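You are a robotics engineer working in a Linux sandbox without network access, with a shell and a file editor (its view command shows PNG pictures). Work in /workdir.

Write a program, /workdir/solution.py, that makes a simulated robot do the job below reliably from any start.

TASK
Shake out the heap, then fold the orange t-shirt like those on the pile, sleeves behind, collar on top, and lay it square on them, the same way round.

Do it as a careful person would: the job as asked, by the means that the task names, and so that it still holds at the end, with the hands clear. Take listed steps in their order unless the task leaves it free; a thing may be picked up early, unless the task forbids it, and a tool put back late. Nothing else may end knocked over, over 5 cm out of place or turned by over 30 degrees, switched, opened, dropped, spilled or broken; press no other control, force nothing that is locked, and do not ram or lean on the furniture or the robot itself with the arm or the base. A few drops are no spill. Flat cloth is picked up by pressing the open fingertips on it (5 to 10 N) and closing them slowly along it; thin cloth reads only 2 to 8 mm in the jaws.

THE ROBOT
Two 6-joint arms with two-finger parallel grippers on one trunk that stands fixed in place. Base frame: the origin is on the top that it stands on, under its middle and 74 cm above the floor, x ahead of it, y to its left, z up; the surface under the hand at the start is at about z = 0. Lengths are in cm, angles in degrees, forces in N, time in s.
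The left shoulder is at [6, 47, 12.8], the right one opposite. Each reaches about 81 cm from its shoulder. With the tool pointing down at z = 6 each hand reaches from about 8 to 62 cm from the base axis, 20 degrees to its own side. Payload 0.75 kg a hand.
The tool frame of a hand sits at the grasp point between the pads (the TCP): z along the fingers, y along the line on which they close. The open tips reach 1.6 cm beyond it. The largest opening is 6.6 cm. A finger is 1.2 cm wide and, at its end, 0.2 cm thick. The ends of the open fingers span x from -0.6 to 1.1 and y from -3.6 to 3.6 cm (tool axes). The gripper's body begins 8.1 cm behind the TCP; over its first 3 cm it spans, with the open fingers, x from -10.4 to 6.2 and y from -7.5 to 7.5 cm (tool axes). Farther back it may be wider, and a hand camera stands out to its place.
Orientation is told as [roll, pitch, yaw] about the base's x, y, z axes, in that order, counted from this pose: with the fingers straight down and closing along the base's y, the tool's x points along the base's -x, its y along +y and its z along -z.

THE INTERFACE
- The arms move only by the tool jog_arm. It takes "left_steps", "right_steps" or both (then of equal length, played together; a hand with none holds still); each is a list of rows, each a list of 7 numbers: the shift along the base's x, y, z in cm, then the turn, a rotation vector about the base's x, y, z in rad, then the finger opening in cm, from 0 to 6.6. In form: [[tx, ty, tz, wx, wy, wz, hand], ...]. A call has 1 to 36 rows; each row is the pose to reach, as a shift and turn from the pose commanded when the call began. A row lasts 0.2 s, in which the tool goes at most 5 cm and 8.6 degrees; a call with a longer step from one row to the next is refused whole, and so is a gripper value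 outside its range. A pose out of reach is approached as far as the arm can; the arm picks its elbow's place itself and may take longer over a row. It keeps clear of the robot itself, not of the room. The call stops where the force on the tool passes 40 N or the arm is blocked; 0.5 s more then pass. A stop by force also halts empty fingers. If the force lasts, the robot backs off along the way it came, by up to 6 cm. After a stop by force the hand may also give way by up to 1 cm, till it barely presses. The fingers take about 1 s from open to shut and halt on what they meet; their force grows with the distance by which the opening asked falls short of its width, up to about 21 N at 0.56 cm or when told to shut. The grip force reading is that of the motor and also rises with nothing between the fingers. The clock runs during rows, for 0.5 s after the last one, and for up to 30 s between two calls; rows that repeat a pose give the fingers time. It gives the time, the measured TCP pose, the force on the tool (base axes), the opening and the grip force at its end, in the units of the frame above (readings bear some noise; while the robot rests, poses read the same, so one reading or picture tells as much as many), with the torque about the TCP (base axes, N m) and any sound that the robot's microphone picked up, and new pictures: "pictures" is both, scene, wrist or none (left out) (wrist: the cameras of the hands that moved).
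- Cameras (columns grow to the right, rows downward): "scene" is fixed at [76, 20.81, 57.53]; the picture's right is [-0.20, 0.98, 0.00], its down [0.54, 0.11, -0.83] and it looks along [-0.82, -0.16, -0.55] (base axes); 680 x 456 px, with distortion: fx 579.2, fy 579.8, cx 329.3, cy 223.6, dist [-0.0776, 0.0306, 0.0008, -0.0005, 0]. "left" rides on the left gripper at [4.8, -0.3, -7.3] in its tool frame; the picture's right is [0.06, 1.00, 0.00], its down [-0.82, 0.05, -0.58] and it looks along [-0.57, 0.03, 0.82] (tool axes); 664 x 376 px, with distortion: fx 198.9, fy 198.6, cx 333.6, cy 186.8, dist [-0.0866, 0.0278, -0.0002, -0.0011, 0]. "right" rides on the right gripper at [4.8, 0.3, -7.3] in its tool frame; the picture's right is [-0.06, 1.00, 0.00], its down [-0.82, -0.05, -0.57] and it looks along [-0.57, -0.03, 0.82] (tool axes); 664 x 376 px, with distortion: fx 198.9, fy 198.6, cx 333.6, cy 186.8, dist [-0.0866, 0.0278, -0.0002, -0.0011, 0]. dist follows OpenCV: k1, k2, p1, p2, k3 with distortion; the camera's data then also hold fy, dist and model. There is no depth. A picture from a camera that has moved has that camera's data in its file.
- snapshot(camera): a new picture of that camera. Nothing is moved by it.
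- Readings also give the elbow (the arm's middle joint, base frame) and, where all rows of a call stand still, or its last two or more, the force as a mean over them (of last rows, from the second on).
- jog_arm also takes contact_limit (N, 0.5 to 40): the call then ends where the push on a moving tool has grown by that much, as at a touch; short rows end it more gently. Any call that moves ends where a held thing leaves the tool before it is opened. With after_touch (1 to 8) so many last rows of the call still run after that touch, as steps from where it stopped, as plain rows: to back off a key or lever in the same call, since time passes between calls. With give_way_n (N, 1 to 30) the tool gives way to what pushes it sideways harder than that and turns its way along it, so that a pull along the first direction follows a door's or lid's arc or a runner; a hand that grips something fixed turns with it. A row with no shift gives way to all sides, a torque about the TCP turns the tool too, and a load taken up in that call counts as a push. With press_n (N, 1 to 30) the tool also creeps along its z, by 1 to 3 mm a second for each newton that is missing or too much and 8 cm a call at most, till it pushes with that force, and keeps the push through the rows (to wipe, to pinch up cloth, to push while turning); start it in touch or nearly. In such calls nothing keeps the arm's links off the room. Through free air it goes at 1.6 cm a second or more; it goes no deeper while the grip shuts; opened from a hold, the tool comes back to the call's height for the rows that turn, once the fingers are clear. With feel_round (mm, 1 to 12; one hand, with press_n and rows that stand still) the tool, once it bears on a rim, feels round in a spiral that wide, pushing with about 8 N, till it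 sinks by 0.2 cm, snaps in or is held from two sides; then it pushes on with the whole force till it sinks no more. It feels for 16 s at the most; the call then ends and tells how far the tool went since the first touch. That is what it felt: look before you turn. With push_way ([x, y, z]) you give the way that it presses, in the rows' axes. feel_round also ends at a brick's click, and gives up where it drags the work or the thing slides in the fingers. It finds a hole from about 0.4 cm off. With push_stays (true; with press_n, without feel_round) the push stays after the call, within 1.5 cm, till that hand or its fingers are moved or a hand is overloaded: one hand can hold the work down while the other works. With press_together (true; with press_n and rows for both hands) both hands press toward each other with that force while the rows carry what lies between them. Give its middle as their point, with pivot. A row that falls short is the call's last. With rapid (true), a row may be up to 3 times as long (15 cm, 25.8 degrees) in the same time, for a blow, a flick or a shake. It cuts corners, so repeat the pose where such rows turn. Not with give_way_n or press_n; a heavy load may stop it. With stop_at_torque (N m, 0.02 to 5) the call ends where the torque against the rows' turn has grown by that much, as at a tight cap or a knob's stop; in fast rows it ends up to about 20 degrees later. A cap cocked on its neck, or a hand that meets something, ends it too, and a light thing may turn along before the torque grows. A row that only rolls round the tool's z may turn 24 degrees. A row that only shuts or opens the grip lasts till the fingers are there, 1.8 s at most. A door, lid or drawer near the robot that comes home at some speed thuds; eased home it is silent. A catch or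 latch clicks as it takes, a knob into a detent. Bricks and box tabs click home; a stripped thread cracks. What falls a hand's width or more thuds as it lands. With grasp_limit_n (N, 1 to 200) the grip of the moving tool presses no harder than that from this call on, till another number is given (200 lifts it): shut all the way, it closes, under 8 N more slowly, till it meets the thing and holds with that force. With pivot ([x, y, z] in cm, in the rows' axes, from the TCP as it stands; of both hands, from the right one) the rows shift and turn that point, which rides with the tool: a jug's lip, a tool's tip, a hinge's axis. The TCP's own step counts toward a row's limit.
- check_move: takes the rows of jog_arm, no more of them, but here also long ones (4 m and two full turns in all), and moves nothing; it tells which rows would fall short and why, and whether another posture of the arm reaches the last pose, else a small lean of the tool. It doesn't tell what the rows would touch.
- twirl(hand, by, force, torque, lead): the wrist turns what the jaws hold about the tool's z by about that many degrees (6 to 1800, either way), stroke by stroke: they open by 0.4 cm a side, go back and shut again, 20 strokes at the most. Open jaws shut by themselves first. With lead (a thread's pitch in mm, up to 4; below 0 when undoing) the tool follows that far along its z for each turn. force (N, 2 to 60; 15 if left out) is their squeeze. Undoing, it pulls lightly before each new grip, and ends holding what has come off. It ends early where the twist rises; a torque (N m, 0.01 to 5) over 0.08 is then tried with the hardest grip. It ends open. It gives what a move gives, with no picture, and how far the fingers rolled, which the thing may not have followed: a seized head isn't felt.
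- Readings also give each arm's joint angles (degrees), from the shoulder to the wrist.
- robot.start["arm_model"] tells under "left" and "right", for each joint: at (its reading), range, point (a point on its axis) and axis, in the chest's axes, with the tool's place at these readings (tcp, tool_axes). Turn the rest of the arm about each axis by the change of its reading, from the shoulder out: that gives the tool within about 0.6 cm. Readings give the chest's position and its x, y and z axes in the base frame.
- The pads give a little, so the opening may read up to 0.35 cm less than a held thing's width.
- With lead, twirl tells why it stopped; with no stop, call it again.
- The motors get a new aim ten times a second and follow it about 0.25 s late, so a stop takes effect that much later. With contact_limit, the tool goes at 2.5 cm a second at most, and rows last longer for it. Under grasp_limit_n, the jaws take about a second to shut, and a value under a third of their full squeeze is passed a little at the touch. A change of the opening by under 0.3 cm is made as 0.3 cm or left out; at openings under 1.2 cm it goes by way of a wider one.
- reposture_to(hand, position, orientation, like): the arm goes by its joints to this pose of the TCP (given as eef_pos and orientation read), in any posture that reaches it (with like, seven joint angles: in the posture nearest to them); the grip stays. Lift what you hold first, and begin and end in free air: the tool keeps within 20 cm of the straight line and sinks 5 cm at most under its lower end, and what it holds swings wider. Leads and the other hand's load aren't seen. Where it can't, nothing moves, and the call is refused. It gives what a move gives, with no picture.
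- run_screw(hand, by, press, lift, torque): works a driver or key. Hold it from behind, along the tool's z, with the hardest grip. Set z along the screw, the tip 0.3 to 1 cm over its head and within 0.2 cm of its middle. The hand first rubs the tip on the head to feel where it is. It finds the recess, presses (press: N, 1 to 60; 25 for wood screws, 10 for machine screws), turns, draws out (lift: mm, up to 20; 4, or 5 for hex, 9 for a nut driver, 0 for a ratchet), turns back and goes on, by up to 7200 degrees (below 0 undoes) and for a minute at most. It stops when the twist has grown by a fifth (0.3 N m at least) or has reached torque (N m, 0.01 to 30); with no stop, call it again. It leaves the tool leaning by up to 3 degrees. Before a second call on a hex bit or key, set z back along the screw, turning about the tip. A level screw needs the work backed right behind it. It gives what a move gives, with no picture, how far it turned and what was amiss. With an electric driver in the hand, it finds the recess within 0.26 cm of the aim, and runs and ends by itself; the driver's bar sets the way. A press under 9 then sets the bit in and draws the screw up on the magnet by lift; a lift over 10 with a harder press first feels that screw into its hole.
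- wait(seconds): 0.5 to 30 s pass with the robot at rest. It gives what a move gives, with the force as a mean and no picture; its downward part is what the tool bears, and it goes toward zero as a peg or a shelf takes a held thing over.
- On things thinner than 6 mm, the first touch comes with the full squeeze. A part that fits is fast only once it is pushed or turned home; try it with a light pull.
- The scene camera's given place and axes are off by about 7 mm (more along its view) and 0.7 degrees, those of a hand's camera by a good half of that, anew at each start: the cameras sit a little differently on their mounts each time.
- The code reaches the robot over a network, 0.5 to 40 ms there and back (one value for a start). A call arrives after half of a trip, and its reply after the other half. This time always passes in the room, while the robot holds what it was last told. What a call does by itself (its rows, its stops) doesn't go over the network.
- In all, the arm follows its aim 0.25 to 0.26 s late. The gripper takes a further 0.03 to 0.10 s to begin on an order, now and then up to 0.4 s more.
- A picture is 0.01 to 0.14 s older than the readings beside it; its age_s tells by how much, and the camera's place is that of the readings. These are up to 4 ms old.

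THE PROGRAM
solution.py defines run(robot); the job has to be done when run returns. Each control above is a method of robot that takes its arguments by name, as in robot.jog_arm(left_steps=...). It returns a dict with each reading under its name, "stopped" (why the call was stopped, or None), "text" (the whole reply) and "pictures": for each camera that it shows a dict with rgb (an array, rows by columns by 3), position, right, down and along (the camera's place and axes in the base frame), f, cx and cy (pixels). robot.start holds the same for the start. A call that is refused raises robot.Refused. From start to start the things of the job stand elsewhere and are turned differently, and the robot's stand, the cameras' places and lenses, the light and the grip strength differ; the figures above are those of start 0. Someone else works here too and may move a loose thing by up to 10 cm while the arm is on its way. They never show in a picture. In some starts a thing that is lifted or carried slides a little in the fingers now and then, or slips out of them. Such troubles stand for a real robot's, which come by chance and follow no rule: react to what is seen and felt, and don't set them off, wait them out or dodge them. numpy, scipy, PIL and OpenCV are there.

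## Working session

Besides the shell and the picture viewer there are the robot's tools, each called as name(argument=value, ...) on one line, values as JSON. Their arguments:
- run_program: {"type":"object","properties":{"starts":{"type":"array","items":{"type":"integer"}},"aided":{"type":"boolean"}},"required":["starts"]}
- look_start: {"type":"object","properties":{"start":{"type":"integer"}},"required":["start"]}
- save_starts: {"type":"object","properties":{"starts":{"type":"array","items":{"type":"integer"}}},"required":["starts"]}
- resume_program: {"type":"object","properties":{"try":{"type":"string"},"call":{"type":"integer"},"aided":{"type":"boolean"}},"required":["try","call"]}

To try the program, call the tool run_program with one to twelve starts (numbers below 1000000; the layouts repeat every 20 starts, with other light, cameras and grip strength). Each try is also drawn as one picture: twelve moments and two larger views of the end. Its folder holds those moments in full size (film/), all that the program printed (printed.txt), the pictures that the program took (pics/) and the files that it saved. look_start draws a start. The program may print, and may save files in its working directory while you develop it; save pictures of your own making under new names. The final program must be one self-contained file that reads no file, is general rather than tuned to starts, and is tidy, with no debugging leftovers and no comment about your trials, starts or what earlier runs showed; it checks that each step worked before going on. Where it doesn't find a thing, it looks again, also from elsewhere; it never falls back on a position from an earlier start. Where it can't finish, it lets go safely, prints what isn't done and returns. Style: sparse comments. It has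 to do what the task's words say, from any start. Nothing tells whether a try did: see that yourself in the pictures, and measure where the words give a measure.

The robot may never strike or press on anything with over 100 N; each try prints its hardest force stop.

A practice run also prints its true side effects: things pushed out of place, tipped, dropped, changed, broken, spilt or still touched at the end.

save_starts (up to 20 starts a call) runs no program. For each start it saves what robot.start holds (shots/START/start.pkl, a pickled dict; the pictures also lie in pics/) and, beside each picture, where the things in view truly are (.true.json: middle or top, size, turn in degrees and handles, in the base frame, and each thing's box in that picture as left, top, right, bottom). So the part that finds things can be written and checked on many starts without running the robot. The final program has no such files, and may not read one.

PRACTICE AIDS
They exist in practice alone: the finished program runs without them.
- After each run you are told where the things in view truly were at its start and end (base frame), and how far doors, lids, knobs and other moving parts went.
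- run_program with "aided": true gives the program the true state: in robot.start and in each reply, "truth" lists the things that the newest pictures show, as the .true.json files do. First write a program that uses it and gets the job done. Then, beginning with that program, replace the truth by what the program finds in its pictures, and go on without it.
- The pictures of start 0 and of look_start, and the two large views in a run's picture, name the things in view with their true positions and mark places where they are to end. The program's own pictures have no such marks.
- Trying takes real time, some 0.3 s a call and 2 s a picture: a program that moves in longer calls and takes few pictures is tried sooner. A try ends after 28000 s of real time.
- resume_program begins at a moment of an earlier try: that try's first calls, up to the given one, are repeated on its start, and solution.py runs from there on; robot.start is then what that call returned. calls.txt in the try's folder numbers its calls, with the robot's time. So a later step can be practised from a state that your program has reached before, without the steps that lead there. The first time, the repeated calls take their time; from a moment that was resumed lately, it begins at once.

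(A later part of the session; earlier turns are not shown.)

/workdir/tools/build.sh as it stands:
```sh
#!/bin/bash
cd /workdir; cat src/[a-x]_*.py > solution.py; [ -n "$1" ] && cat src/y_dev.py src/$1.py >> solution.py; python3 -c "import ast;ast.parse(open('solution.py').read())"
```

```bash
cd /workdir && tools/build.sh && cp solution.py dev/solution_071.py && rm -rf dev/src_071 && cp -r src dev/src_071 && grep -n "open(\|pickle\|imwrite\|truth\|log(" solution.py; diff dev/solution_066.py solution.py; for k in 103 112 113 117 118 119 121 127 128 129 130 147; do ls -d runs/*_start$k 2>/dev/null; done
```

```text
78a79
> LEFT_FOOT = SHOULDER['left'][:2]
889c890
<         side = np.sign(d @ unit(pose[2] + 90))
---
>         side = 1 if d @ unit(pose[2] + 90) > 0 else -1
896c897,903
<         before = np.r_[pose[:2], inward]
---
>         before, standoff = np.r_[pose[:2], inward], np.array([-3.5, 0])
>         while norm(place(before, contact) - LEFT_FOOT) < 17.8:  # the hand needs room beside its own arm
>             contact[1] -= 0.2 * side
>             run, slant = min(run, 6), 0
>             steer = -(contact[1] + 0.7 * side) * run / 2.2
>         while norm(place(before, contact + standoff) - LEFT_FOOT) < 18.5:
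>             standoff[1] -= 0.2 * side
898c905
<         yaw, lean, start = pose[2] - 90 - self.skew, -9 * side, place(before, contact - [3.5, 0])
---
>         yaw, lean, start = pose[2] - 90 - self.skew, -9 * side, place(before, contact + standoff)
912c919
<         for pushes in range(10):
---
>         for _ in range(10):
915c922
<             if near_enough(self.pile.pose, pushes) if near_enough else across < 1.8 and along < 2.8 and turn < 13:
---
>             if near_enough(self.pile.pose) if near_enough else across < 1.8 and along < 2.8 and turn < 13:
1089c1096
<         crease = strip.length / 2 - self.pile.length - (1.7 if abs(angle) < 90 else 2.8)
---
>         crease = strip.length / 2 - self.pile.length - (1.3 if abs(angle) < 90 else 2.0)
1102c1109
<         if max(abs(np.subtract(packet[1:3], self.pile[1:3]) - 1.1)) > 2.7 or fill_of(mask, packet) < 0.8:
---
>         if max(abs(np.subtract(packet[1:3], self.pile[1:3]) - [0.5, 1.1])) > 2.7 or fill_of(mask, packet) < 0.8:
1146c1153
<         line, end = np.r_[place(self.pile.pose, [0, -0.4]), self.pile.pose[2]], 3.4 - packet.length / 2
---
>         line, end = np.r_[place(self.pile.pose, [0, -0.4]), self.pile.pose[2]], 3.7 - packet.length / 2
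1197c1204
<         size = np.abs(np.subtract(seen[1:3], self.pile[1:3]) - 0.5).max()
---
>         size = np.abs(np.subtract(seen[1:3], self.pile[1:3]) - [0, 0.3]).max()
1219,1220c1226,1227
<     def put_pile_back(self):
<         """Slides the pile home, with a gap to the foot of the left arm if a few pushes can make one."""
---
>     def slide_home(self):
>         """Slides the pile to where it was; near the foot of the left arm it stops a little short."""
1222c1229,1232
<             return norm(resample(rectangle(pose, *self.pile[1:3]), 0.5) - foot).min()
---
>             return norm(resample(rectangle(pose, *self.pile[1:3]), 0.5) - LEFT_FOOT).min()
> 
>         def at_home(pose):
>             return norm(pose[:2] - self.home[:2]) < 3.3 + short / 6 and abs(wrap(pose[2] - self.home[2])) < 17
1224,1226c1234,1241
<         def at_home(pose, pushes):
<             placed = norm(pose[:2] - self.home[:2]) < 3.3 and abs(wrap(pose[2] - self.home[2])) < 17
<             return placed and (gap(pose) > 11 or pushes > 4)
---
>         short = np.clip(13.5 - gap(self.home), 0, 3.2)
>         first, last = (np.r_[place(self.home, [short / 3, -share * short]), self.home[2]] for share in (1, 0.6))
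>         self.find_pile()
>         if short > 1:
>             self.slide_pile(first, -1, lambda pose: abs(within(first, pose[:2])[1]) < 1.6)
>         self.slide_pile(last, -1, at_home)
>         if gap(self.pile.pose) < 10.5:
>             raise Trouble('it may touch the foot of the left arm')
1228c1243
<         foot = SHOULDER['left'][:2]
---
>     def put_pile_back(self):
1230,1232c1245
<             aside = np.clip(12.5 - gap(self.home), 0, 2.2) * unit(heading(self.home[:2] - foot))
<             self.find_pile()
<             self.slide_pile(self.home + [*aside, 0], -1, at_home)
---
>             self.slide_home()
1253c1266
<             print(f'Not done: the pile is not back in its place ({problem}).')
---
>             print(f'Not done: the pile is not back as it was ({problem}).')
```

run_program(starts=[103,112,113,117,118,119,121,127,128,129,130,147])

```text
start 103: the program ran to its end; ended at 484 s after 183 calls; force stops 0; side effects: none; picture: runs/071_start103/film.png
truly, at the start (base frame, cm): orange t-shirt middle [28.8, -0.8, 3.2], its own corners (two of the hem, then the upper outer ends) [[29.7, 2.5, 0.1], [31.0, -3.3, 0.2], [30.9, -12.8, 0.1], [23.6, 3.8, 0.1]], the middle of its top edge [29.8, -2.5, 5.5], 19% lying open; folded orange t-shirt middle [32.7, 32.8, 3.1], turned -96.0 degrees; folded orange t-shirt middle [32.5, 31.4, 1.0], turned -99.0 degrees; nozzle cap middle [30.2, -38.8, 1.0], turned -90.0 degrees; trailer nozzle middle [35.0, -38.8, 1.7], turned -90.0 degrees; trailer lid middle [40.8, -38.8, 1.3], turned -90.0 degrees; slip trailer bottle middle [48.5, -38.8, 4.2], turned -90.0 degrees; shirt basket middle [61.6, 35.9, 3.0], turned -87.0 degrees
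truly, at the end (base frame, cm): orange t-shirt middle [31.6, 31.4, 5.7], its own corners (two of the hem, then the upper outer ends) [[40.2, 34.5, 4.3], [35.2, 23.8, 6.1], [36.4, 31.1, 4.6], [38.0, 33.8, 6.7]], the middle of its top edge [43.8, 30.5, 4.3], 31% lying open; folded orange t-shirt middle [32.7, 31.3, 3.1], turned -97.0 degrees; nozzle cap middle [30.2, -38.8, 1.0], turned -90.0 degrees; trailer nozzle middle [35.0, -38.8, 1.7], turned -90.0 degrees; folded orange t-shirt middle [32.9, 30.6, 1.0], turned -96.0 degrees; trailer lid middle [40.8, -38.8, 1.3], turned -90.0 degrees; slip trailer bottle middle [48.5, -38.8, 4.2], turned -90.0 degrees; purple towel middle [40.4, -55.8, 2.4], its own corners [[32.3, -57.5, 0.7], [42.9, -48.2, 0.8], [54.0, -58.1, 0.7], [34.3, -66.0, 1.0]], 30% lying open; teal tray middle [42.0, -56.5, 2.0], turned 0.0 degrees; shirt basket middle [61.6, 35.9, 3.0], turned -87.0 degrees

start 112: the program ran to its end; ended at 754 s after 282 calls; force stops 0; side effects: none; picture: runs/071_start112/film.png
truly, at the start (base frame, cm): orange t-shirt middle [29.5, -2.0, 3.2], its own corners (two of the hem, then the upper outer ends) [[22.5, -2.2, 0.2], [28.6, -2.1, 0.2], [32.5, -11.6, 0.1], [23.8, 6.0, 0.5]], the middle of its top edge [37.9, -1.8, 0.3], 19% lying open; folded orange t-shirt middle [31.8, 26.6, 3.1], turned -68.0 degrees; folded orange t-shirt middle [32.1, 25.8, 1.0], turned -71.0 degrees; trailer nozzle middle [35.0, -38.8, 1.7], turned -90.0 degrees; trailer lid middle [40.8, -38.8, 1.3], turned -90.0 degrees; nozzle cap middle [30.2, -38.8, 1.0], turned -90.0 degrees; slip trailer bottle middle [48.5, -38.8, 4.2], turned -90.0 degrees; purple towel middle [40.4, -55.8, 2.4], its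 own corners [[32.3, -57.5, 0.7], [42.9, -48.2, 0.8], [54.0, -58.1, 0.7], [34.3, -66.0, 1.0]], 30% lying open; teal tray middle [42.0, -56.5, 2.0], turned 0.0 degrees; shirt basket middle [64.4, 35.3, 3.0], turned -94.0 degrees
truly, at the end (base frame, cm): orange t-shirt middle [30.0, 26.7, 5.8], its own corners (two of the hem, then the upper outer ends) [[37.1, 35.4, 4.4], [36.9, 27.0, 5.2], [29.8, 26.2, 6.3], [32.0, 27.0, 5.9]], the middle of its top edge [40.5, 32.4, 4.3], 27% lying open; folded orange t-shirt middle [30.8, 27.0, 3.1], turned -66.0 degrees; nozzle cap middle [30.2, -38.8, 1.0], turned -90.0 degrees; folded orange t-shirt middle [31.3, 26.7, 1.0], turned -67.0 degrees; trailer nozzle middle [35.0, -38.8, 1.7], turned -90.0 degrees; purple towel middle [40.4, -55.8, 2.4], its own corners [[32.3, -57.5, 0.7], [42.9, -48.2, 0.8], [54.0, -58.1, 0.7], [34.3, -66.0, 1.0]], 30% lying open; trailer lid middle [40.8, -38.8, 1.3], turned -90.0 degrees; teal tray middle [42.0, -56.5, 2.0], turned 0.0 degrees; slip trailer bottle middle [48.5, -38.8, 4.2], turned -90.0 degrees
truly, parts that move: clay scale tare button slides from 0 (shut) to 2 (open) mm: -0 at the start, -0 to -0 on the way, -0 at the end

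start 113: the program ran to its end; ended at 439 s after 169 calls; force stops 0; side effects: none; picture: runs/071_start113/film.png
truly, at the start (base frame, cm): orange t-shirt middle [29.2, 5.8, 3.2], its own corners (two of the hem, then the upper outer ends) [[28.3, 2.5, 0.1], [27.0, 8.3, 0.2], [27.1, 17.8, 0.1], [34.4, 1.2, 0.1]], the middle of its top edge [28.2, 7.5, 5.5], 19% lying open; trailer nozzle middle [35.0, -28.8, 1.7], turned -90.0 degrees; nozzle cap middle [30.2, -28.8, 1.0], turned -90.0 degrees; trailer lid middle [40.8, -28.8, 1.3], turned -90.0 degrees; slip trailer bottle middle [48.5, -28.8, 4.2], turned -90.0 degrees; folded orange t-shirt middle [32.5, 44.8, 3.1], turned -107.0 degrees; folded orange t-shirt middle [32.1, 44.1, 1.0], turned -110.0 degrees
truly, at the end (base frame, cm): orange t-shirt middle [31.9, 43.7, 5.5], its own corners (two of the hem, then the upper outer ends) [[41.6, 47.4, 4.8], [37.7, 35.8, 4.5], [34.6, 35.1, 5.7], [36.9, 44.1, 5.4]], the middle of its top edge [43.9, 40.5, 4.0], 30% lying open; folded orange t-shirt middle [32.7, 43.7, 3.1], turned -107.0 degrees; nozzle cap middle [30.2, -28.8, 1.0], turned -90.0 degrees; folded orange t-shirt middle [32.6, 42.8, 1.0], turned -107.0 degrees; trailer nozzle middle [35.0, -28.8, 1.7], turned -90.0 degrees; purple towel middle [40.4, -45.8, 2.4], its own corners [[32.3, -47.5, 0.7], [42.9, -38.2, 0.8], [54.0, -48.1, 0.7], [34.3, -56.0, 1.0]], 30% lying open; trailer lid middle [40.8, -28.8, 1.3], turned -90.0 degrees; teal tray middle [42.0, -46.5, 2.0], turned 0.0 degrees; slip trailer bottle middle [48.5, -28.8, 4.2], turned -90.0 degrees

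start 117: the program ran to its end; ended at 1039 s after 395 calls; force stops 0; side effects: none; picture: runs/071_start117/film.png
truly, at the start (base frame, cm): orange t-shirt middle [29.2, -4.2, 3.2], its own corners (two of the hem, then the upper outer ends) [[28.3, -7.5, 0.1], [27.0, -1.7, 0.2], [27.1, 7.8, 0.1], [34.4, -8.8, 0.1]], the middle of its top edge [28.2, -2.5, 5.5], 19% lying open; folded orange t-shirt middle [31.5, 34.9, 3.1], turned -68.0 degrees; nozzle cap middle [30.2, -38.8, 1.0], turned -90.0 degrees; folded orange t-shirt middle [31.7, 34.2, 1.0], turned -71.0 degrees; trailer nozzle middle [35.0, -38.8, 1.7], turned -90.0 degrees; trailer lid middle [40.8, -38.8, 1.3], turned -90.0 degrees; slip trailer bottle middle [48.5, -38.8, 4.2], turned -90.0 degrees; shirt basket middle [62.8, 35.3, 3.0], turned -87.0 degrees
truly, at the end (base frame, cm): orange t-shirt middle [30.7, 33.8, 5.8], its own corners (two of the hem, then the upper outer ends) [[38.5, 41.9, 4.4], [38.5, 33.5, 5.1], [37.1, 35.7, 7.0], [33.2, 39.9, 6.9]], the middle of its top edge [39.8, 39.4, 4.3], 27% lying open; folded orange t-shirt middle [31.0, 34.1, 3.1], turned -64.0 degrees; nozzle cap middle [30.2, -38.8, 1.0], turned -90.0 degrees; folded orange t-shirt middle [31.8, 33.8, 1.0], turned -66.0 degrees; trailer nozzle middle [35.0, -38.8, 1.7], turned -90.0 degrees; purple towel middle [40.4, -55.8, 2.4], its own corners [[32.3, -57.5, 0.7], [42.9, -48.2, 0.8], [54.0, -58.1, 0.7], [34.3, -66.0, 1.0]], 30% lying open; trailer lid middle [40.8, -38.8, 1.3], turned -90.0 degrees; teal tray middle [42.0, -56.5, 2.0], turned 0.0 degrees; slip trailer bottle middle [48.5, -38.8, 4.2], turned -90.0 degrees; shirt basket middle [62.8, 35.3, 3.0], turned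 -87.0 degrees

start 118: the program ran to its end; ended at 1471 s after 553 calls; force stops 0; side effects: none; picture: runs/071_start118/film.png
truly, at the start (base frame, cm): orange t-shirt middle [28.8, -0.8, 3.2], its own corners (two of the hem, then the upper outer ends) [[29.7, 2.5, 0.1], [31.0, -3.3, 0.2], [30.9, -12.8, 0.1], [23.6, 3.8, 0.1]], the middle of its top edge [29.8, -2.5, 5.5], 19% lying open; folded orange t-shirt middle [34.8, 28.5, 3.1], turned -79.0 degrees; folded orange t-shirt middle [35.0, 28.3, 1.0], turned -81.0 degrees; nozzle cap middle [30.2, -38.8, 1.0], turned -90.0 degrees; trailer nozzle middle [35.0, -38.8, 1.7], turned -90.0 degrees; trailer lid middle [40.8, -38.8, 1.3], turned -90.0 degrees; slip trailer bottle middle [48.5, -38.8, 4.2], turned -90.0 degrees; shirt basket middle [62.9, 36.2, 3.0], turned -86.0 degrees
truly, at the end (base frame, cm): orange t-shirt middle [40.8, -12.8, 0.8], its own corners (two of the hem, then the upper outer ends) [[21.2, -28.6, 1.8], [24.0, -1.2, 2.2], [52.8, 7.6, 2.4], [42.1, -27.5, 0.1]], the middle of its top edge [60.3, -13.5, 0.6], 76% lying open; folded orange t-shirt middle [32.7, 28.6, 3.1], turned -76.0 degrees; folded orange t-shirt middle [34.4, 29.3, 1.0], turned -77.0 degrees; nozzle cap middle [30.2, -38.8, 1.0], turned -90.0 degrees; trailer nozzle middle [35.0, -38.8, 1.7], turned -90.0 degrees; purple towel middle [40.4, -55.8, 2.4], its own corners [[32.3, -57.5, 0.7], [42.9, -48.2, 0.8], [54.0, -58.1, 0.7], [34.3, -66.0, 1.0]], 30% lying open; trailer lid middle [40.8, -38.8, 1.3], turned -90.0 degrees; teal tray middle [42.0, -56.5, 2.0], turned 0.0 degrees; slip trailer bottle middle [48.5, -38.8, 4.2], turned -90.0 degrees
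Not done: the shirt is not folded and laid square on the pile (a pose is out of reach).

start 119: the program ran to its end; ended at 533 s after 202 calls; force stops 0; side effects: none; picture: runs/071_start119/film.png
truly, at the start (base frame, cm): orange t-shirt middle [29.5, -2.0, 3.2], its own corners (two of the hem, then the upper outer ends) [[22.5, -2.2, 0.2], [28.6, -2.1, 0.2], [32.5, -11.6, 0.1], [23.8, 6.0, 0.5]], the middle of its top edge [37.9, -1.8, 0.3], 19% lying open; trailer nozzle middle [35.0, -38.8, 1.7], turned -90.0 degrees; nozzle cap middle [30.2, -38.8, 1.0], turned -90.0 degrees; trailer lid middle [40.8, -38.8, 1.3], turned -90.0 degrees; slip trailer bottle middle [48.5, -38.8, 4.2], turned -90.0 degrees; folded orange t-shirt middle [33.4, 38.6, 3.1], turned -90.0 degrees; folded orange t-shirt middle [33.3, 37.7, 1.0], turned -92.0 degrees
truly, at the end (base frame, cm): orange t-shirt middle [30.4, 38.7, 5.7], its own corners (two of the hem, then the upper outer ends) [[36.7, 42.5, 4.4], [36.2, 31.5, 4.3], [32.3, 34.3, 6.6], [35.1, 39.1, 4.9]], the middle of its top edge [42.9, 36.4, 4.4], 29% lying open; folded orange t-shirt middle [31.6, 38.3, 3.1], turned -94.0 degrees; nozzle cap middle [30.2, -38.8, 1.0], turned -90.0 degrees; trailer nozzle middle [35.0, -38.8, 1.7], turned -90.0 degrees; folded orange t-shirt middle [31.9, 37.6, 1.0], turned -95.0 degrees; trailer lid middle [40.8, -38.8, 1.3], turned -90.0 degrees; slip trailer bottle middle [48.5, -38.8, 4.2], turned -90.0 degrees; purple towel middle [40.4, -55.8, 2.4], its own corners [[32.3, -57.5, 0.7], [42.9, -48.2, 0.8], [54.0, -58.1, 0.7], [34.3, -66.0, 1.0]], 30% lying open; teal tray middle [42.0, -56.5, 2.0], turned 0.0 degrees; shirt basket middle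 [63.0, 36.2, 3.0], turned -82.0 degrees

start 121: the program ran to its end; ended at 452 s after 169 calls; force stops 0; side effects: none; picture: runs/071_start121/film.png
truly, at the start (base frame, cm): orange t-shirt middle [23.5, 7.0, 3.2], its own corners (two of the hem, then the upper outer ends) [[30.5, 7.2, 0.2], [24.4, 7.1, 0.2], [20.5, 16.6, 0.1], [29.2, -1.1, 0.5]], the middle of its top edge [15.1, 6.8, 0.3], 19% lying open; folded orange t-shirt middle [29.5, 39.7, 3.1], turned -104.0 degrees; folded orange t-shirt middle [29.1, 38.7, 1.0], turned -106.0 degrees; trailer nozzle middle [30.0, -28.8, 1.7], turned -90.0 degrees; nozzle cap middle [25.2, -28.8, 1.0], turned -90.0 degrees; trailer lid middle [35.8, -28.8, 1.3], turned -90.0 degrees; slip trailer bottle middle [43.5, -28.8, 4.2], turned -90.0 degrees; shirt basket middle [57.3, 46.8, 3.0], turned -86.0 degrees
truly, at the end (base frame, cm): orange t-shirt middle [27.6, 38.4, 5.7], its own corners (two of the hem, then the upper outer ends) [[36.4, 39.6, 5.7], [31.7, 33.0, 6.2], [27.9, 34.3, 5.8], [27.7, 41.2, 5.7]], the middle of its top edge [39.7, 37.0, 4.3], 27% lying open; folded orange t-shirt middle [30.7, 37.7, 3.1], turned -99.0 degrees; folded orange t-shirt middle [30.4, 36.9, 1.0], turned -99.0 degrees; trailer nozzle middle [30.0, -28.8, 1.7], turned -90.0 degrees; nozzle cap middle [25.2, -28.8, 1.0], turned -90.0 degrees; purple towel middle [35.4, -45.8, 2.4], its own corners [[27.3, -47.5, 0.7], [37.9, -38.2, 0.8], [49.0, -48.1, 0.7], [29.3, -56.0, 1.0]], 30% lying open; trailer lid middle [35.8, -28.8, 1.3], turned -90.0 degrees; slip trailer bottle middle [43.5, -28.8, 4.2], turned -90.0 degrees; teal tray middle [37.0, -46.5, 2.0], turned 0.0 degrees; shirt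 basket middle [57.3, 46.8, 3.0], turned -86.0 degrees

start 127: the program ran to its end; ended at 438 s after 166 calls; force stops 0; side effects: none; picture: runs/071_start127/film.png
truly, at the start (base frame, cm): orange t-shirt middle [23.8, -0.8, 3.2], its own corners (two of the hem, then the upper outer ends) [[24.7, 2.5, 0.1], [26.0, -3.3, 0.2], [25.9, -12.8, 0.1], [18.6, 3.8, 0.1]], the middle of its top edge [24.8, -2.5, 5.5], 19% lying open; slip trailer bottle middle [43.5, -38.8, 4.2], turned -90.0 degrees; purple towel middle [35.5, -55.8, 2.4], its own corners [[27.3, -57.4, 0.7], [37.9, -48.2, 0.8], [49.0, -58.1, 0.7], [29.3, -66.0, 1.0]], 30% lying open; trailer lid middle [35.8, -38.8, 1.3], turned -90.0 degrees; teal tray middle [37.0, -56.5, 2.0], turned 0.0 degrees; trailer nozzle middle [30.0, -38.8, 1.7], turned -90.0 degrees; nozzle cap middle [25.2, -38.8, 1.0], turned -90.0 degrees; folded orange t-shirt middle [26.7, 33.8, 3.1], turned -73.0 degrees; folded orange t-shirt middle [27.0, 33.4, 1.0], turned -75.0 degrees; shirt basket middle [59.6, 34.0, 3.0], turned -94.0 degrees; clay pat middle [81.0, -47.5, 13.4], turned -79.0 degrees; clay pat middle [81.0, -40.0, 13.4], turned -79.0 degrees; clay pat middle [81.0, -55.0, 13.4], turned -81.0 degrees
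truly, at the end (base frame, cm): orange t-shirt middle [26.7, 31.1, 5.7], its own corners (two of the hem, then the upper outer ends) [[33.1, 38.3, 4.3], [34.0, 30.5, 5.1], [33.5, 32.3, 6.3], [30.8, 34.9, 6.2]], the middle of its top edge [38.0, 35.3, 3.8], 28% lying open; folded orange t-shirt middle [27.0, 31.0, 3.1], turned -72.0 degrees; trailer nozzle middle [30.0, -38.8, 1.7], turned -90.0 degrees; nozzle cap middle [25.2, -38.8, 1.0], turned -90.0 degrees; folded orange t-shirt middle [27.4, 31.0, 1.0], turned -73.0 degrees; trailer lid middle [35.8, -38.8, 1.3], turned -90.0 degrees; slip trailer bottle middle [43.5, -38.8, 4.2], turned -90.0 degrees; purple towel middle [35.5, -55.8, 2.4], its own corners [[27.3, -57.4, 0.7], [37.9, -48.2, 0.8], [49.0, -58.1, 0.7], [29.3, -66.0, 1.0]], 30% lying open; teal tray middle [37.0, -56.5, 2.0], turned 0.0 degrees; shirt basket middle [59.6, 34.0, 3.0], turned -94.0 degrees

start 128: the program ran to its end; ended at 549 s after 203 calls; force stops 0; side effects: none; picture: runs/071_start128/film.png
truly, at the start (base frame, cm): orange t-shirt middle [28.5, -3.0, 3.2], its own corners (two of the hem, then the upper outer ends) [[35.5, -2.8, 0.2], [29.4, -2.9, 0.2], [25.5, 6.6, 0.1], [34.2, -11.1, 0.5]], the middle of its top edge [20.1, -3.2, 0.3], 19% lying open; folded orange t-shirt middle [32.2, 26.0, 3.1], turned -71.0 degrees; folded orange t-shirt middle [32.5, 25.5, 1.0], turned -74.0 degrees; nozzle cap middle [30.2, -38.8, 1.0], turned -90.0 degrees; trailer nozzle middle [35.0, -38.8, 1.7], turned -90.0 degrees; trailer lid middle [40.8, -38.8, 1.3], turned -90.0 degrees; slip trailer bottle middle [48.5, -38.8, 4.2], turned -90.0 degrees
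truly, at the end (base frame, cm): orange t-shirt middle [31.2, 24.9, 5.6], its own corners (two of the hem, then the upper outer ends) [[37.5, 31.7, 4.3], [39.4, 23.6, 4.4], [32.7, 27.2, 6.9], [35.7, 27.8, 6.6]], the middle of its top edge [41.4, 29.5, 4.3], 28% lying open; folded orange t-shirt middle [32.0, 25.0, 3.1], turned -70.0 degrees; folded orange t-shirt middle [32.5, 25.0, 1.0], turned -71.0 degrees; nozzle cap middle [30.2, -38.8, 1.0], turned -90.0 degrees; trailer nozzle middle [35.0, -38.8, 1.7], turned -90.0 degrees; purple towel middle [40.4, -55.8, 2.4], its own corners [[32.3, -57.5, 0.7], [42.9, -48.2, 0.8], [54.0, -58.1, 0.7], [34.3, -66.0, 1.0]], 30% lying open; trailer lid middle [40.8, -38.8, 1.3], turned -90.0 degrees; teal tray middle [42.0, -56.5, 2.0], turned 0.0 degrees; slip trailer bottle middle [48.5, -38.8, 4.2], turned -90.0 degrees

start 129: the program ran to its end; ended at 402 s after 154 calls; force stops 0; side effects: none; picture: runs/071_start129/film.png
truly, at the start (base frame, cm): orange t-shirt middle [18.5, -3.0, 3.2], its own corners (two of the hem, then the upper outer ends) [[25.5, -2.8, 0.2], [19.4, -2.9, 0.2], [15.5, 6.6, 0.1], [24.2, -11.0, 0.5]], the middle of its top edge [10.1, -3.2, 0.3], 19% lying open; slip trailer bottle middle [38.5, -38.8, 4.2], turned -90.0 degrees; purple towel middle [30.5, -55.8, 2.4], its own corners [[22.3, -57.4, 0.7], [32.9, -48.2, 0.8], [44.0, -58.1, 0.7], [24.3, -66.0, 1.0]], 30% lying open; trailer lid middle [30.8, -38.8, 1.3], turned -90.0 degrees; teal tray middle [32.0, -56.5, 2.0], turned 0.0 degrees; folded orange t-shirt middle [25.5, 26.5, 3.1], turned -78.0 degrees; trailer nozzle middle [25.0, -38.8, 1.7], turned -90.0 degrees; folded orange t-shirt middle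 [25.7, 26.3, 1.0], turned -80.0 degrees; nozzle cap middle [20.2, -38.8, 1.0], turned -90.0 degrees; shirt basket middle [54.0, 32.7, 3.0], turned -95.0 degrees; clay pat middle [76.0, -47.5, 13.4], turned -79.0 degrees; clay pat middle [76.0, -40.0, 13.4], turned -79.0 degrees; clay pat middle [76.0, -55.0, 13.4], turned -81.0 degrees; round sponge middle [77.0, -66.0, 13.4]
truly, at the end (base frame, cm): orange t-shirt middle [25.5, 25.9, 5.7], its own corners (two of the hem, then the upper outer ends) [[32.5, 35.6, 4.5], [32.4, 25.1, 4.8], [27.4, 28.8, 5.5], [28.4, 23.5, 5.8]], the middle of its top edge [37.0, 29.9, 4.3], 28% lying open; folded orange t-shirt middle [26.3, 26.4, 3.1], turned -70.0 degrees; slip trailer bottle middle [38.5, -38.8, 4.2], turned -90.0 degrees; purple towel middle [30.5, -55.8, 2.4], its own corners [[22.3, -57.4, 0.7], [32.9, -48.2, 0.8], [44.0, -58.1, 0.7], [24.3, -66.0, 1.0]], 30% lying open; trailer lid middle [30.8, -38.8, 1.3], turned -90.0 degrees; trailer nozzle middle [25.0, -38.8, 1.7], turned -90.0 degrees; folded orange t-shirt middle [26.6, 26.4, 1.0], turned -71.0 degrees; nozzle cap middle [20.2, -38.8, 1.0], turned -90.0 degrees; teal tray middle [32.0, -56.5, 2.0], turned 0.0 degrees; shirt basket middle [54.0, 32.7, 3.0], turned -95.0 degrees

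start 130: the program ran to its end; ended at 379 s after 149 calls; force stops 0; side effects: none; picture: runs/071_start130/film.png
truly, at the start (base frame, cm): orange t-shirt middle [29.2, -4.2, 3.2], its own corners (two of the hem, then the upper outer ends) [[28.3, -7.5, 0.1], [27.0, -1.7, 0.2], [27.1, 7.8, 0.1], [34.4, -8.8, 0.1]], the middle of its top edge [28.2, -2.5, 5.5], 19% lying open; nozzle cap middle [30.2, -38.8, 1.0], turned -90.0 degrees; trailer nozzle middle [35.0, -38.8, 1.7], turned -90.0 degrees; trailer lid middle [40.8, -38.8, 1.3], turned -90.0 degrees; folded orange t-shirt middle [34.6, 35.4, 3.1], turned -83.0 degrees; folded orange t-shirt middle [34.8, 35.0, 1.0], turned -86.0 degrees; slip trailer bottle middle [48.5, -38.8, 4.2], turned -90.0 degrees
truly, at the end (base frame, cm): orange t-shirt middle [30.7, 33.2, 5.7], its own corners (two of the hem, then the upper outer ends) [[37.6, 39.5, 4.3], [37.6, 31.0, 5.6], [34.4, 24.9, 4.0], [36.7, 33.8, 6.1]], the middle of its top edge [42.9, 34.6, 4.4], 29% lying open; folded orange t-shirt middle [33.5, 34.2, 3.1], turned -84.0 degrees; nozzle cap middle [30.2, -38.8, 1.0], turned -90.0 degrees; trailer nozzle middle [35.0, -38.8, 1.7], turned -90.0 degrees; folded orange t-shirt middle [33.9, 34.2, 1.0], turned -85.0 degrees; trailer lid middle [40.8, -38.8, 1.3], turned -90.0 degrees; slip trailer bottle middle [48.5, -38.8, 4.2], turned -90.0 degrees; purple towel middle [40.4, -55.8, 2.4], its own corners [[32.3, -57.5, 0.7], [42.9, -48.2, 0.8], [54.0, -58.1, 0.7], [34.3, -66.0, 1.0]], 30% lying open; teal tray middle [42.0, -56.5, 2.0], turned 0.0 degrees; shirt basket middle [61.6, 37.3, 3.0], turned -87.0 degrees

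start 147: the program ran to its end; ended at 441 s after 171 calls; force stops 0; side effects: none; picture: runs/071_start147/film.png
truly, at the start (base frame, cm): orange t-shirt middle [23.8, -0.8, 3.2], its own corners (two of the hem, then the upper outer ends) [[24.7, 2.5, 0.1], [26.0, -3.3, 0.2], [25.9, -12.8, 0.1], [18.6, 3.8, 0.1]], the middle of its top edge [24.8, -2.5, 5.5], 19% lying open; slip trailer bottle middle [43.5, -38.8, 4.2], turned -90.0 degrees; purple towel middle [35.5, -55.8, 2.4], its own corners [[27.3, -57.4, 0.7], [37.9, -48.2, 0.8], [49.0, -58.1, 0.7], [29.3, -66.0, 1.0]], 30% lying open; trailer lid middle [35.8, -38.8, 1.3], turned -90.0 degrees; teal tray middle [37.0, -56.5, 2.0], turned 0.0 degrees; trailer nozzle middle [30.0, -38.8, 1.7], turned -90.0 degrees; nozzle cap middle [25.2, -38.8, 1.0], turned -90.0 degrees; folded orange t-shirt middle [26.7, 33.8, 3.1], turned -73.0 degrees; folded orange t-shirt middle [27.0, 33.4, 1.0], turned -75.0 degrees; shirt basket middle [59.6, 34.0, 3.0], turned -94.0 degrees; clay pat middle [81.0, -47.5, 13.4], turned -79.0 degrees; clay pat middle [81.0, -40.0, 13.4], turned -79.0 degrees; clay pat middle [81.0, -55.0, 13.4], turned -81.0 degrees
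truly, at the end (base frame, cm): orange t-shirt middle [26.8, 29.5, 5.8], its own corners (two of the hem, then the upper outer ends) [[32.8, 37.1, 4.8], [32.7, 27.6, 4.7], [34.0, 25.1, 4.3], [31.2, 30.5, 5.5]], the middle of its top edge [37.8, 35.8, 4.3], 30% lying open; folded orange t-shirt middle [27.8, 30.4, 3.1], turned -71.0 degrees; trailer nozzle middle [30.0, -38.8, 1.7], turned -90.0 degrees; nozzle cap middle [25.2, -38.8, 1.0], turned -90.0 degrees; folded orange t-shirt middle [28.2, 30.4, 1.0], turned -73.0 degrees; trailer lid middle [35.8, -38.8, 1.3], turned -90.0 degrees; slip trailer bottle middle [43.5, -38.8, 4.2], turned -90.0 degrees; purple towel middle [35.5, -55.8, 2.4], its own corners [[27.3, -57.4, 0.7], [37.9, -48.2, 0.8], [49.0, -58.1, 0.7], [29.3, -66.0, 1.0]], 30% lying open; teal tray middle [37.0, -56.5, 2.0], turned 0.0 degrees; shirt basket middle [59.6, 34.0, 3.0], turned -94.0 degrees
```

```bash
cd /workdir && cmp solution.py dev/solution_071.py && echo "solution.py = build of batch 071" && cat > runs/071.truth <<'EOF'
103 32.7 31.3 -97 43.8 30.5
112 30.8 27.0 -66 40.5 32.4
113 32.7 43.7 -107 43.9 40.5
117 31.0 34.1 -64 39.8 39.4
119 31.6 38.3 -94 42.9 36.4
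121 30.7 37.7 -99 39.7 37.0
127 27.0 31.0 -72 38.0 35.3
128 32.0 25.0 -70 41.4 29.5
129 26.3 26.4 -70 37.0 29.9
130 33.5 34.2 -84 42.9 34.6
147 27.8 30.4 -71 37.8 35.8
EOF
timeout 200 python3 tools/judge.py 071; grep -H . runs/071_start*/printed.txt
```

```text
solution.py = build of batch 071
 103 size-pile [1. 1.] edges l r far near [1.  0.1 0.2 0.8] stick [0.4 0.2 1.2 0.3] turn 1 fill 0.91 true neck [11.1  0.6]
 112 size-pile [-0.4 -0.8] edges l r far near [-0.1 -0.4  0.3 -0.5] stick [0.4 0.2 1.  0.3] turn 2 fill 0.93 true neck [11.1  1. ]
 113 size-pile [0.4 1.1] edges l r far near [0.4 0.7 0.5 0.1] stick [0.6 0.7 1.  0.1] turn 1 fill 0.91 true neck [11.6  0.2]
 117 size-pile [-0.6 -0.5] edges l r far near [-0.4  0.3  0.3 -0.5] stick [0.3 0.6 1.6 0.3] turn -4 fill 0.90 true neck [10.2  0.9]
 119 size-pile [0.3 0.4] edges l r far near [ 0.3  0.4  0.3 -0.1] stick [0.7 0.6 1.4 0.2] turn 4 fill 0.90 true neck [11.4 -1.1]
 121 size-pile [-0.1 -0.1] edges l r far near [ 1.  -0.9 -2.1  1.9] stick [0.4 0.7 1.1 0.3] turn -2 fill 0.91 true neck [9.  0.7]
 127 size-pile [-0.5 -0.1] edges l r far near [ 0.1 -0.1 -0.  -0.5] stick [0.7 0.2 0.8 0.2] turn 1 fill 0.91 true neck [11.8  0.7]
 128 size-pile [-0.7 -0.1] edges l r far near [-0.5  0.4  0.1 -0.7] stick [0.3 0.8 1.2 0.3] turn 1 fill 0.91 true neck [10.4  1. ]
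 129 size-pile [ 0.1 -0.6] edges l r far near [-0.  -0.  -0.2  0.7] stick [0.4 0.5 1.  0.6] turn -4 fill 0.91 true neck [11.3 -0.4]
 130 size-pile [0.1 0.8] edges l r far near [ 0.3  0.6 -1.8  2. ] stick [0.4 0.4 1.  0.3] turn 1 fill 0.92 true neck [ 9.4 -0.6]
 147 size-pile [0.6 0.3] edges l r far near [ 0.7 -0.1  1.2 -0.5] stick [0.1 0.3 1.1 0.3] turn 2 fill 0.93 true neck [11.2  1.9]
runs/071_start118/printed.txt:Not done: the shirt is not folded and laid square on the pile (a pose is out of reach).
```

View /workdir/v/b.png

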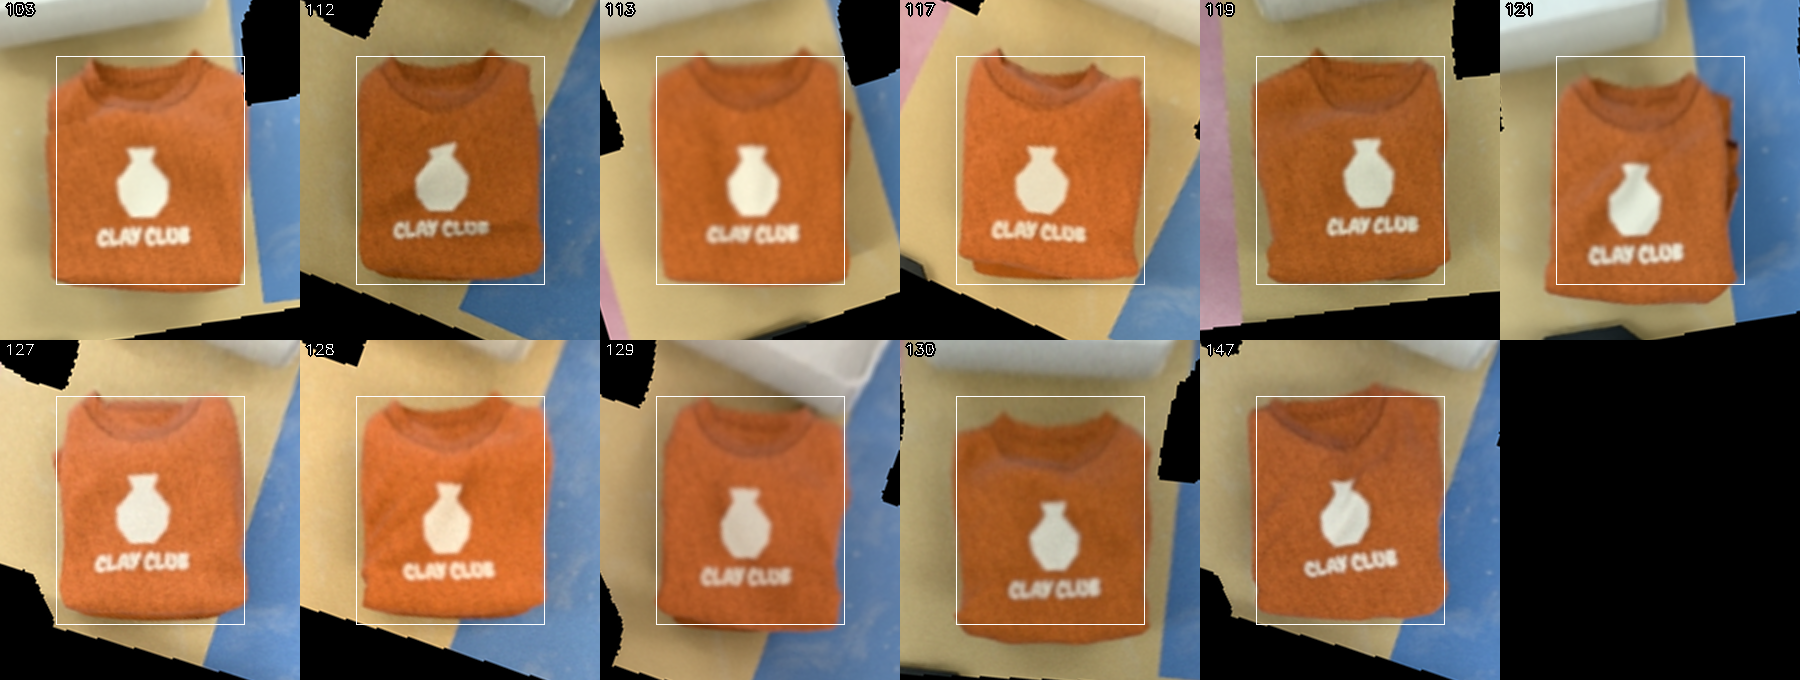

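View /workdir/runs/071_start118/film.png

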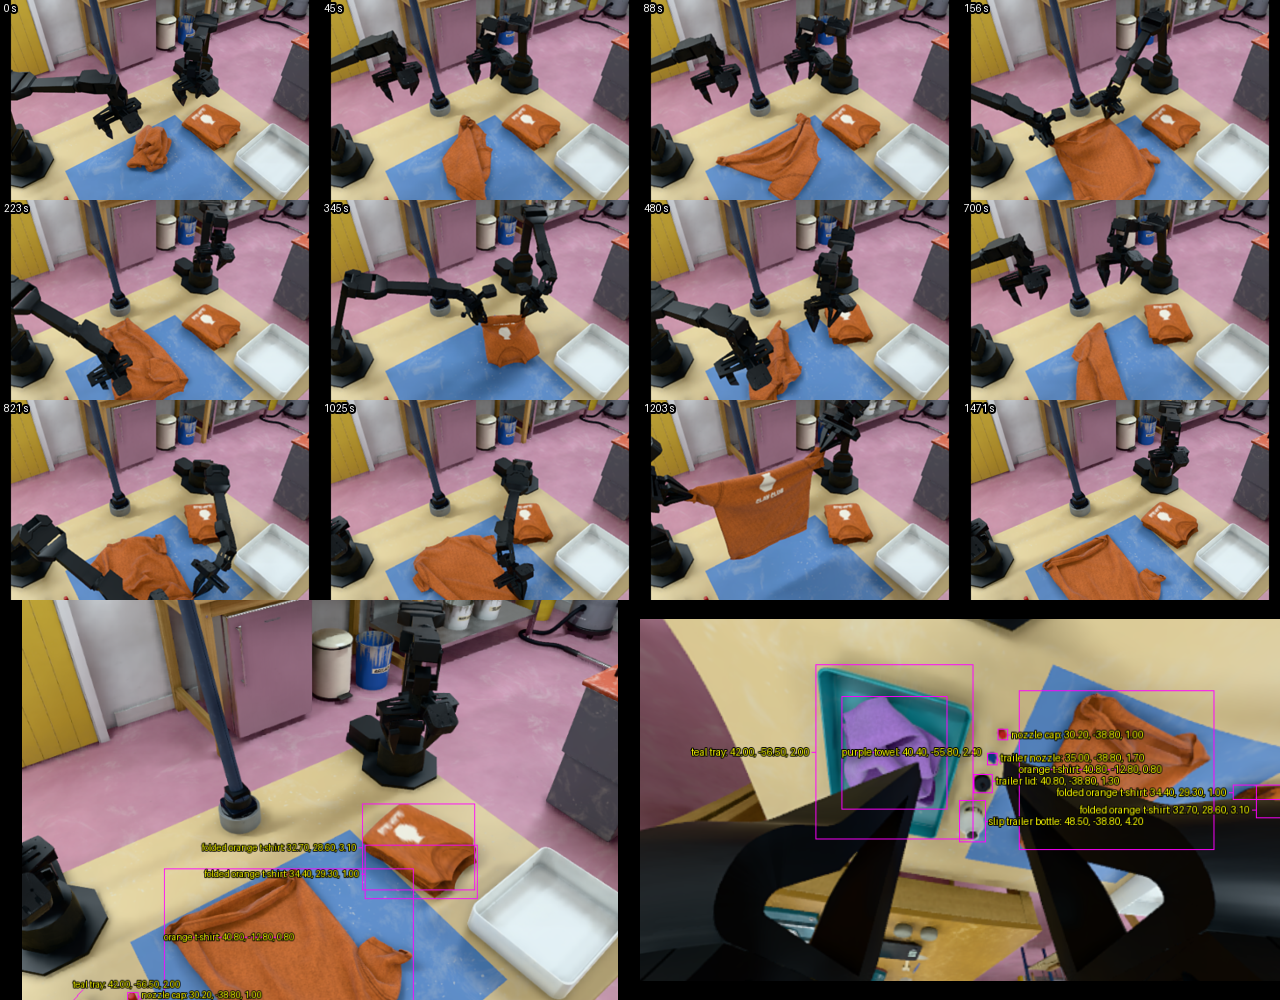

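```bash
cd /workdir && cmp solution.py dev/solution_071.py && echo "same as the build that was tried"; python -m py_compile solution.py && echo compiles; grep -nE "open\(|imread|imwrite|pickle|np\.(load|save)|truth" solution.py || echo "no file access, no truth"
```

```text
same as the build that was tried
compiles
no file access, no truth
```

```bash
cd /workdir && ls -dt */ | head; find . -maxdepth 3 -name printed.txt -printf '%TT %p\n' | sort | tail -14; ls -l --time-style=full-iso solution.py dev/solution_071.py
```

```text
__pycache__/
runs/
dev/
src/
tools/
shots/
v/
pics/
start0/
23:10:52.2718902980 ./runs/047_start60/printed.txt
23:15:48.4162021260 ./runs/048_start60/printed.txt
23:24:39.4531903840 ./runs/049_start60/printed.txt
23:31:03.9702888150 ./runs/050_start60/printed.txt
23:37:47.6403946940 ./runs/051_start64/printed.txt
23:37:48.1145230560 ./runs/051_start65/printed.txt
23:37:49.4068926590 ./runs/051_start78/printed.txt
23:37:49.5860796580 ./runs/051_start76/printed.txt
23:37:53.0057213650 ./runs/051_start67/printed.txt
23:38:23.5744319320 ./runs/051_start77/printed.txt
23:38:26.0657675440 ./runs/051_start72/printed.txt
23:38:26.4476104140 ./runs/051_start71/printed.txt
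23:38:26.8147427490 ./runs/051_start70/printed.txt
23:38:28.1644509990 ./runs/051_start63/printed.txt
-rw-r--r-- 1 agent agent 62620 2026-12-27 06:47:30.848301655 +0000 dev/solution_071.py
-rw-r--r-- 1 agent agent 62620 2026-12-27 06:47:30.756551348 +0000 solution.py
```

```bash
cd /workdir && for d in runs/071_*; do echo "== $d $(stat -c %y $d/printed.txt | cut -c1-19)"; cat $d/printed.txt | head -5; grep -ciE "slip|left the|thud|stopped" $d/calls.txt; done; ls runs/071_start117 runs/071_start117/film; ls runs | grep 071; head -5 runs/071_start117/calls.txt
```

```text
== runs/071_start103 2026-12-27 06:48:03
0
== runs/071_start112 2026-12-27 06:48:30
0
== runs/071_start113 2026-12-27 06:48:03
0
== runs/071_start117 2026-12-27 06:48:02
0
== runs/071_start118 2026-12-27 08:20:11
Not done: the shirt is not folded and laid square on the pile (a pose is out of reach).
0
== runs/071_start119 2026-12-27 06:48:02
0
== runs/071_start121 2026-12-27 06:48:32
0
== runs/071_start127 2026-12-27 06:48:04
0
== runs/071_start128 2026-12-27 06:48:32
0
== runs/071_start129 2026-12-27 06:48:33
0
== runs/071_start130 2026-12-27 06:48:26
0
== runs/071_start147 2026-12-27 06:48:30
0
runs/071_start117:
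calls.txt
film
film.png
pics
printed.txt
solution.py

runs/071_start117/film:
00_0s.png
01_33s.png
02_71s.png
03_114s.png
04_170s.png
05_245s.png
06_342s.png
07_476s.png
08_657s.png
09_770s.png
10_909s.png
11_1039s.png
071.truth
071_start103
071_start112
071_start113
071_start117
071_start118
071_start119
071_start121
071_start127
071_start128
071_start129
071_start130
071_start147
1 0.1 s snapshot
2 1.7 s jog_arm
3 3.7 s jog_arm
4 6.9 s jog_arm
5 10.4 s jog_arm
```

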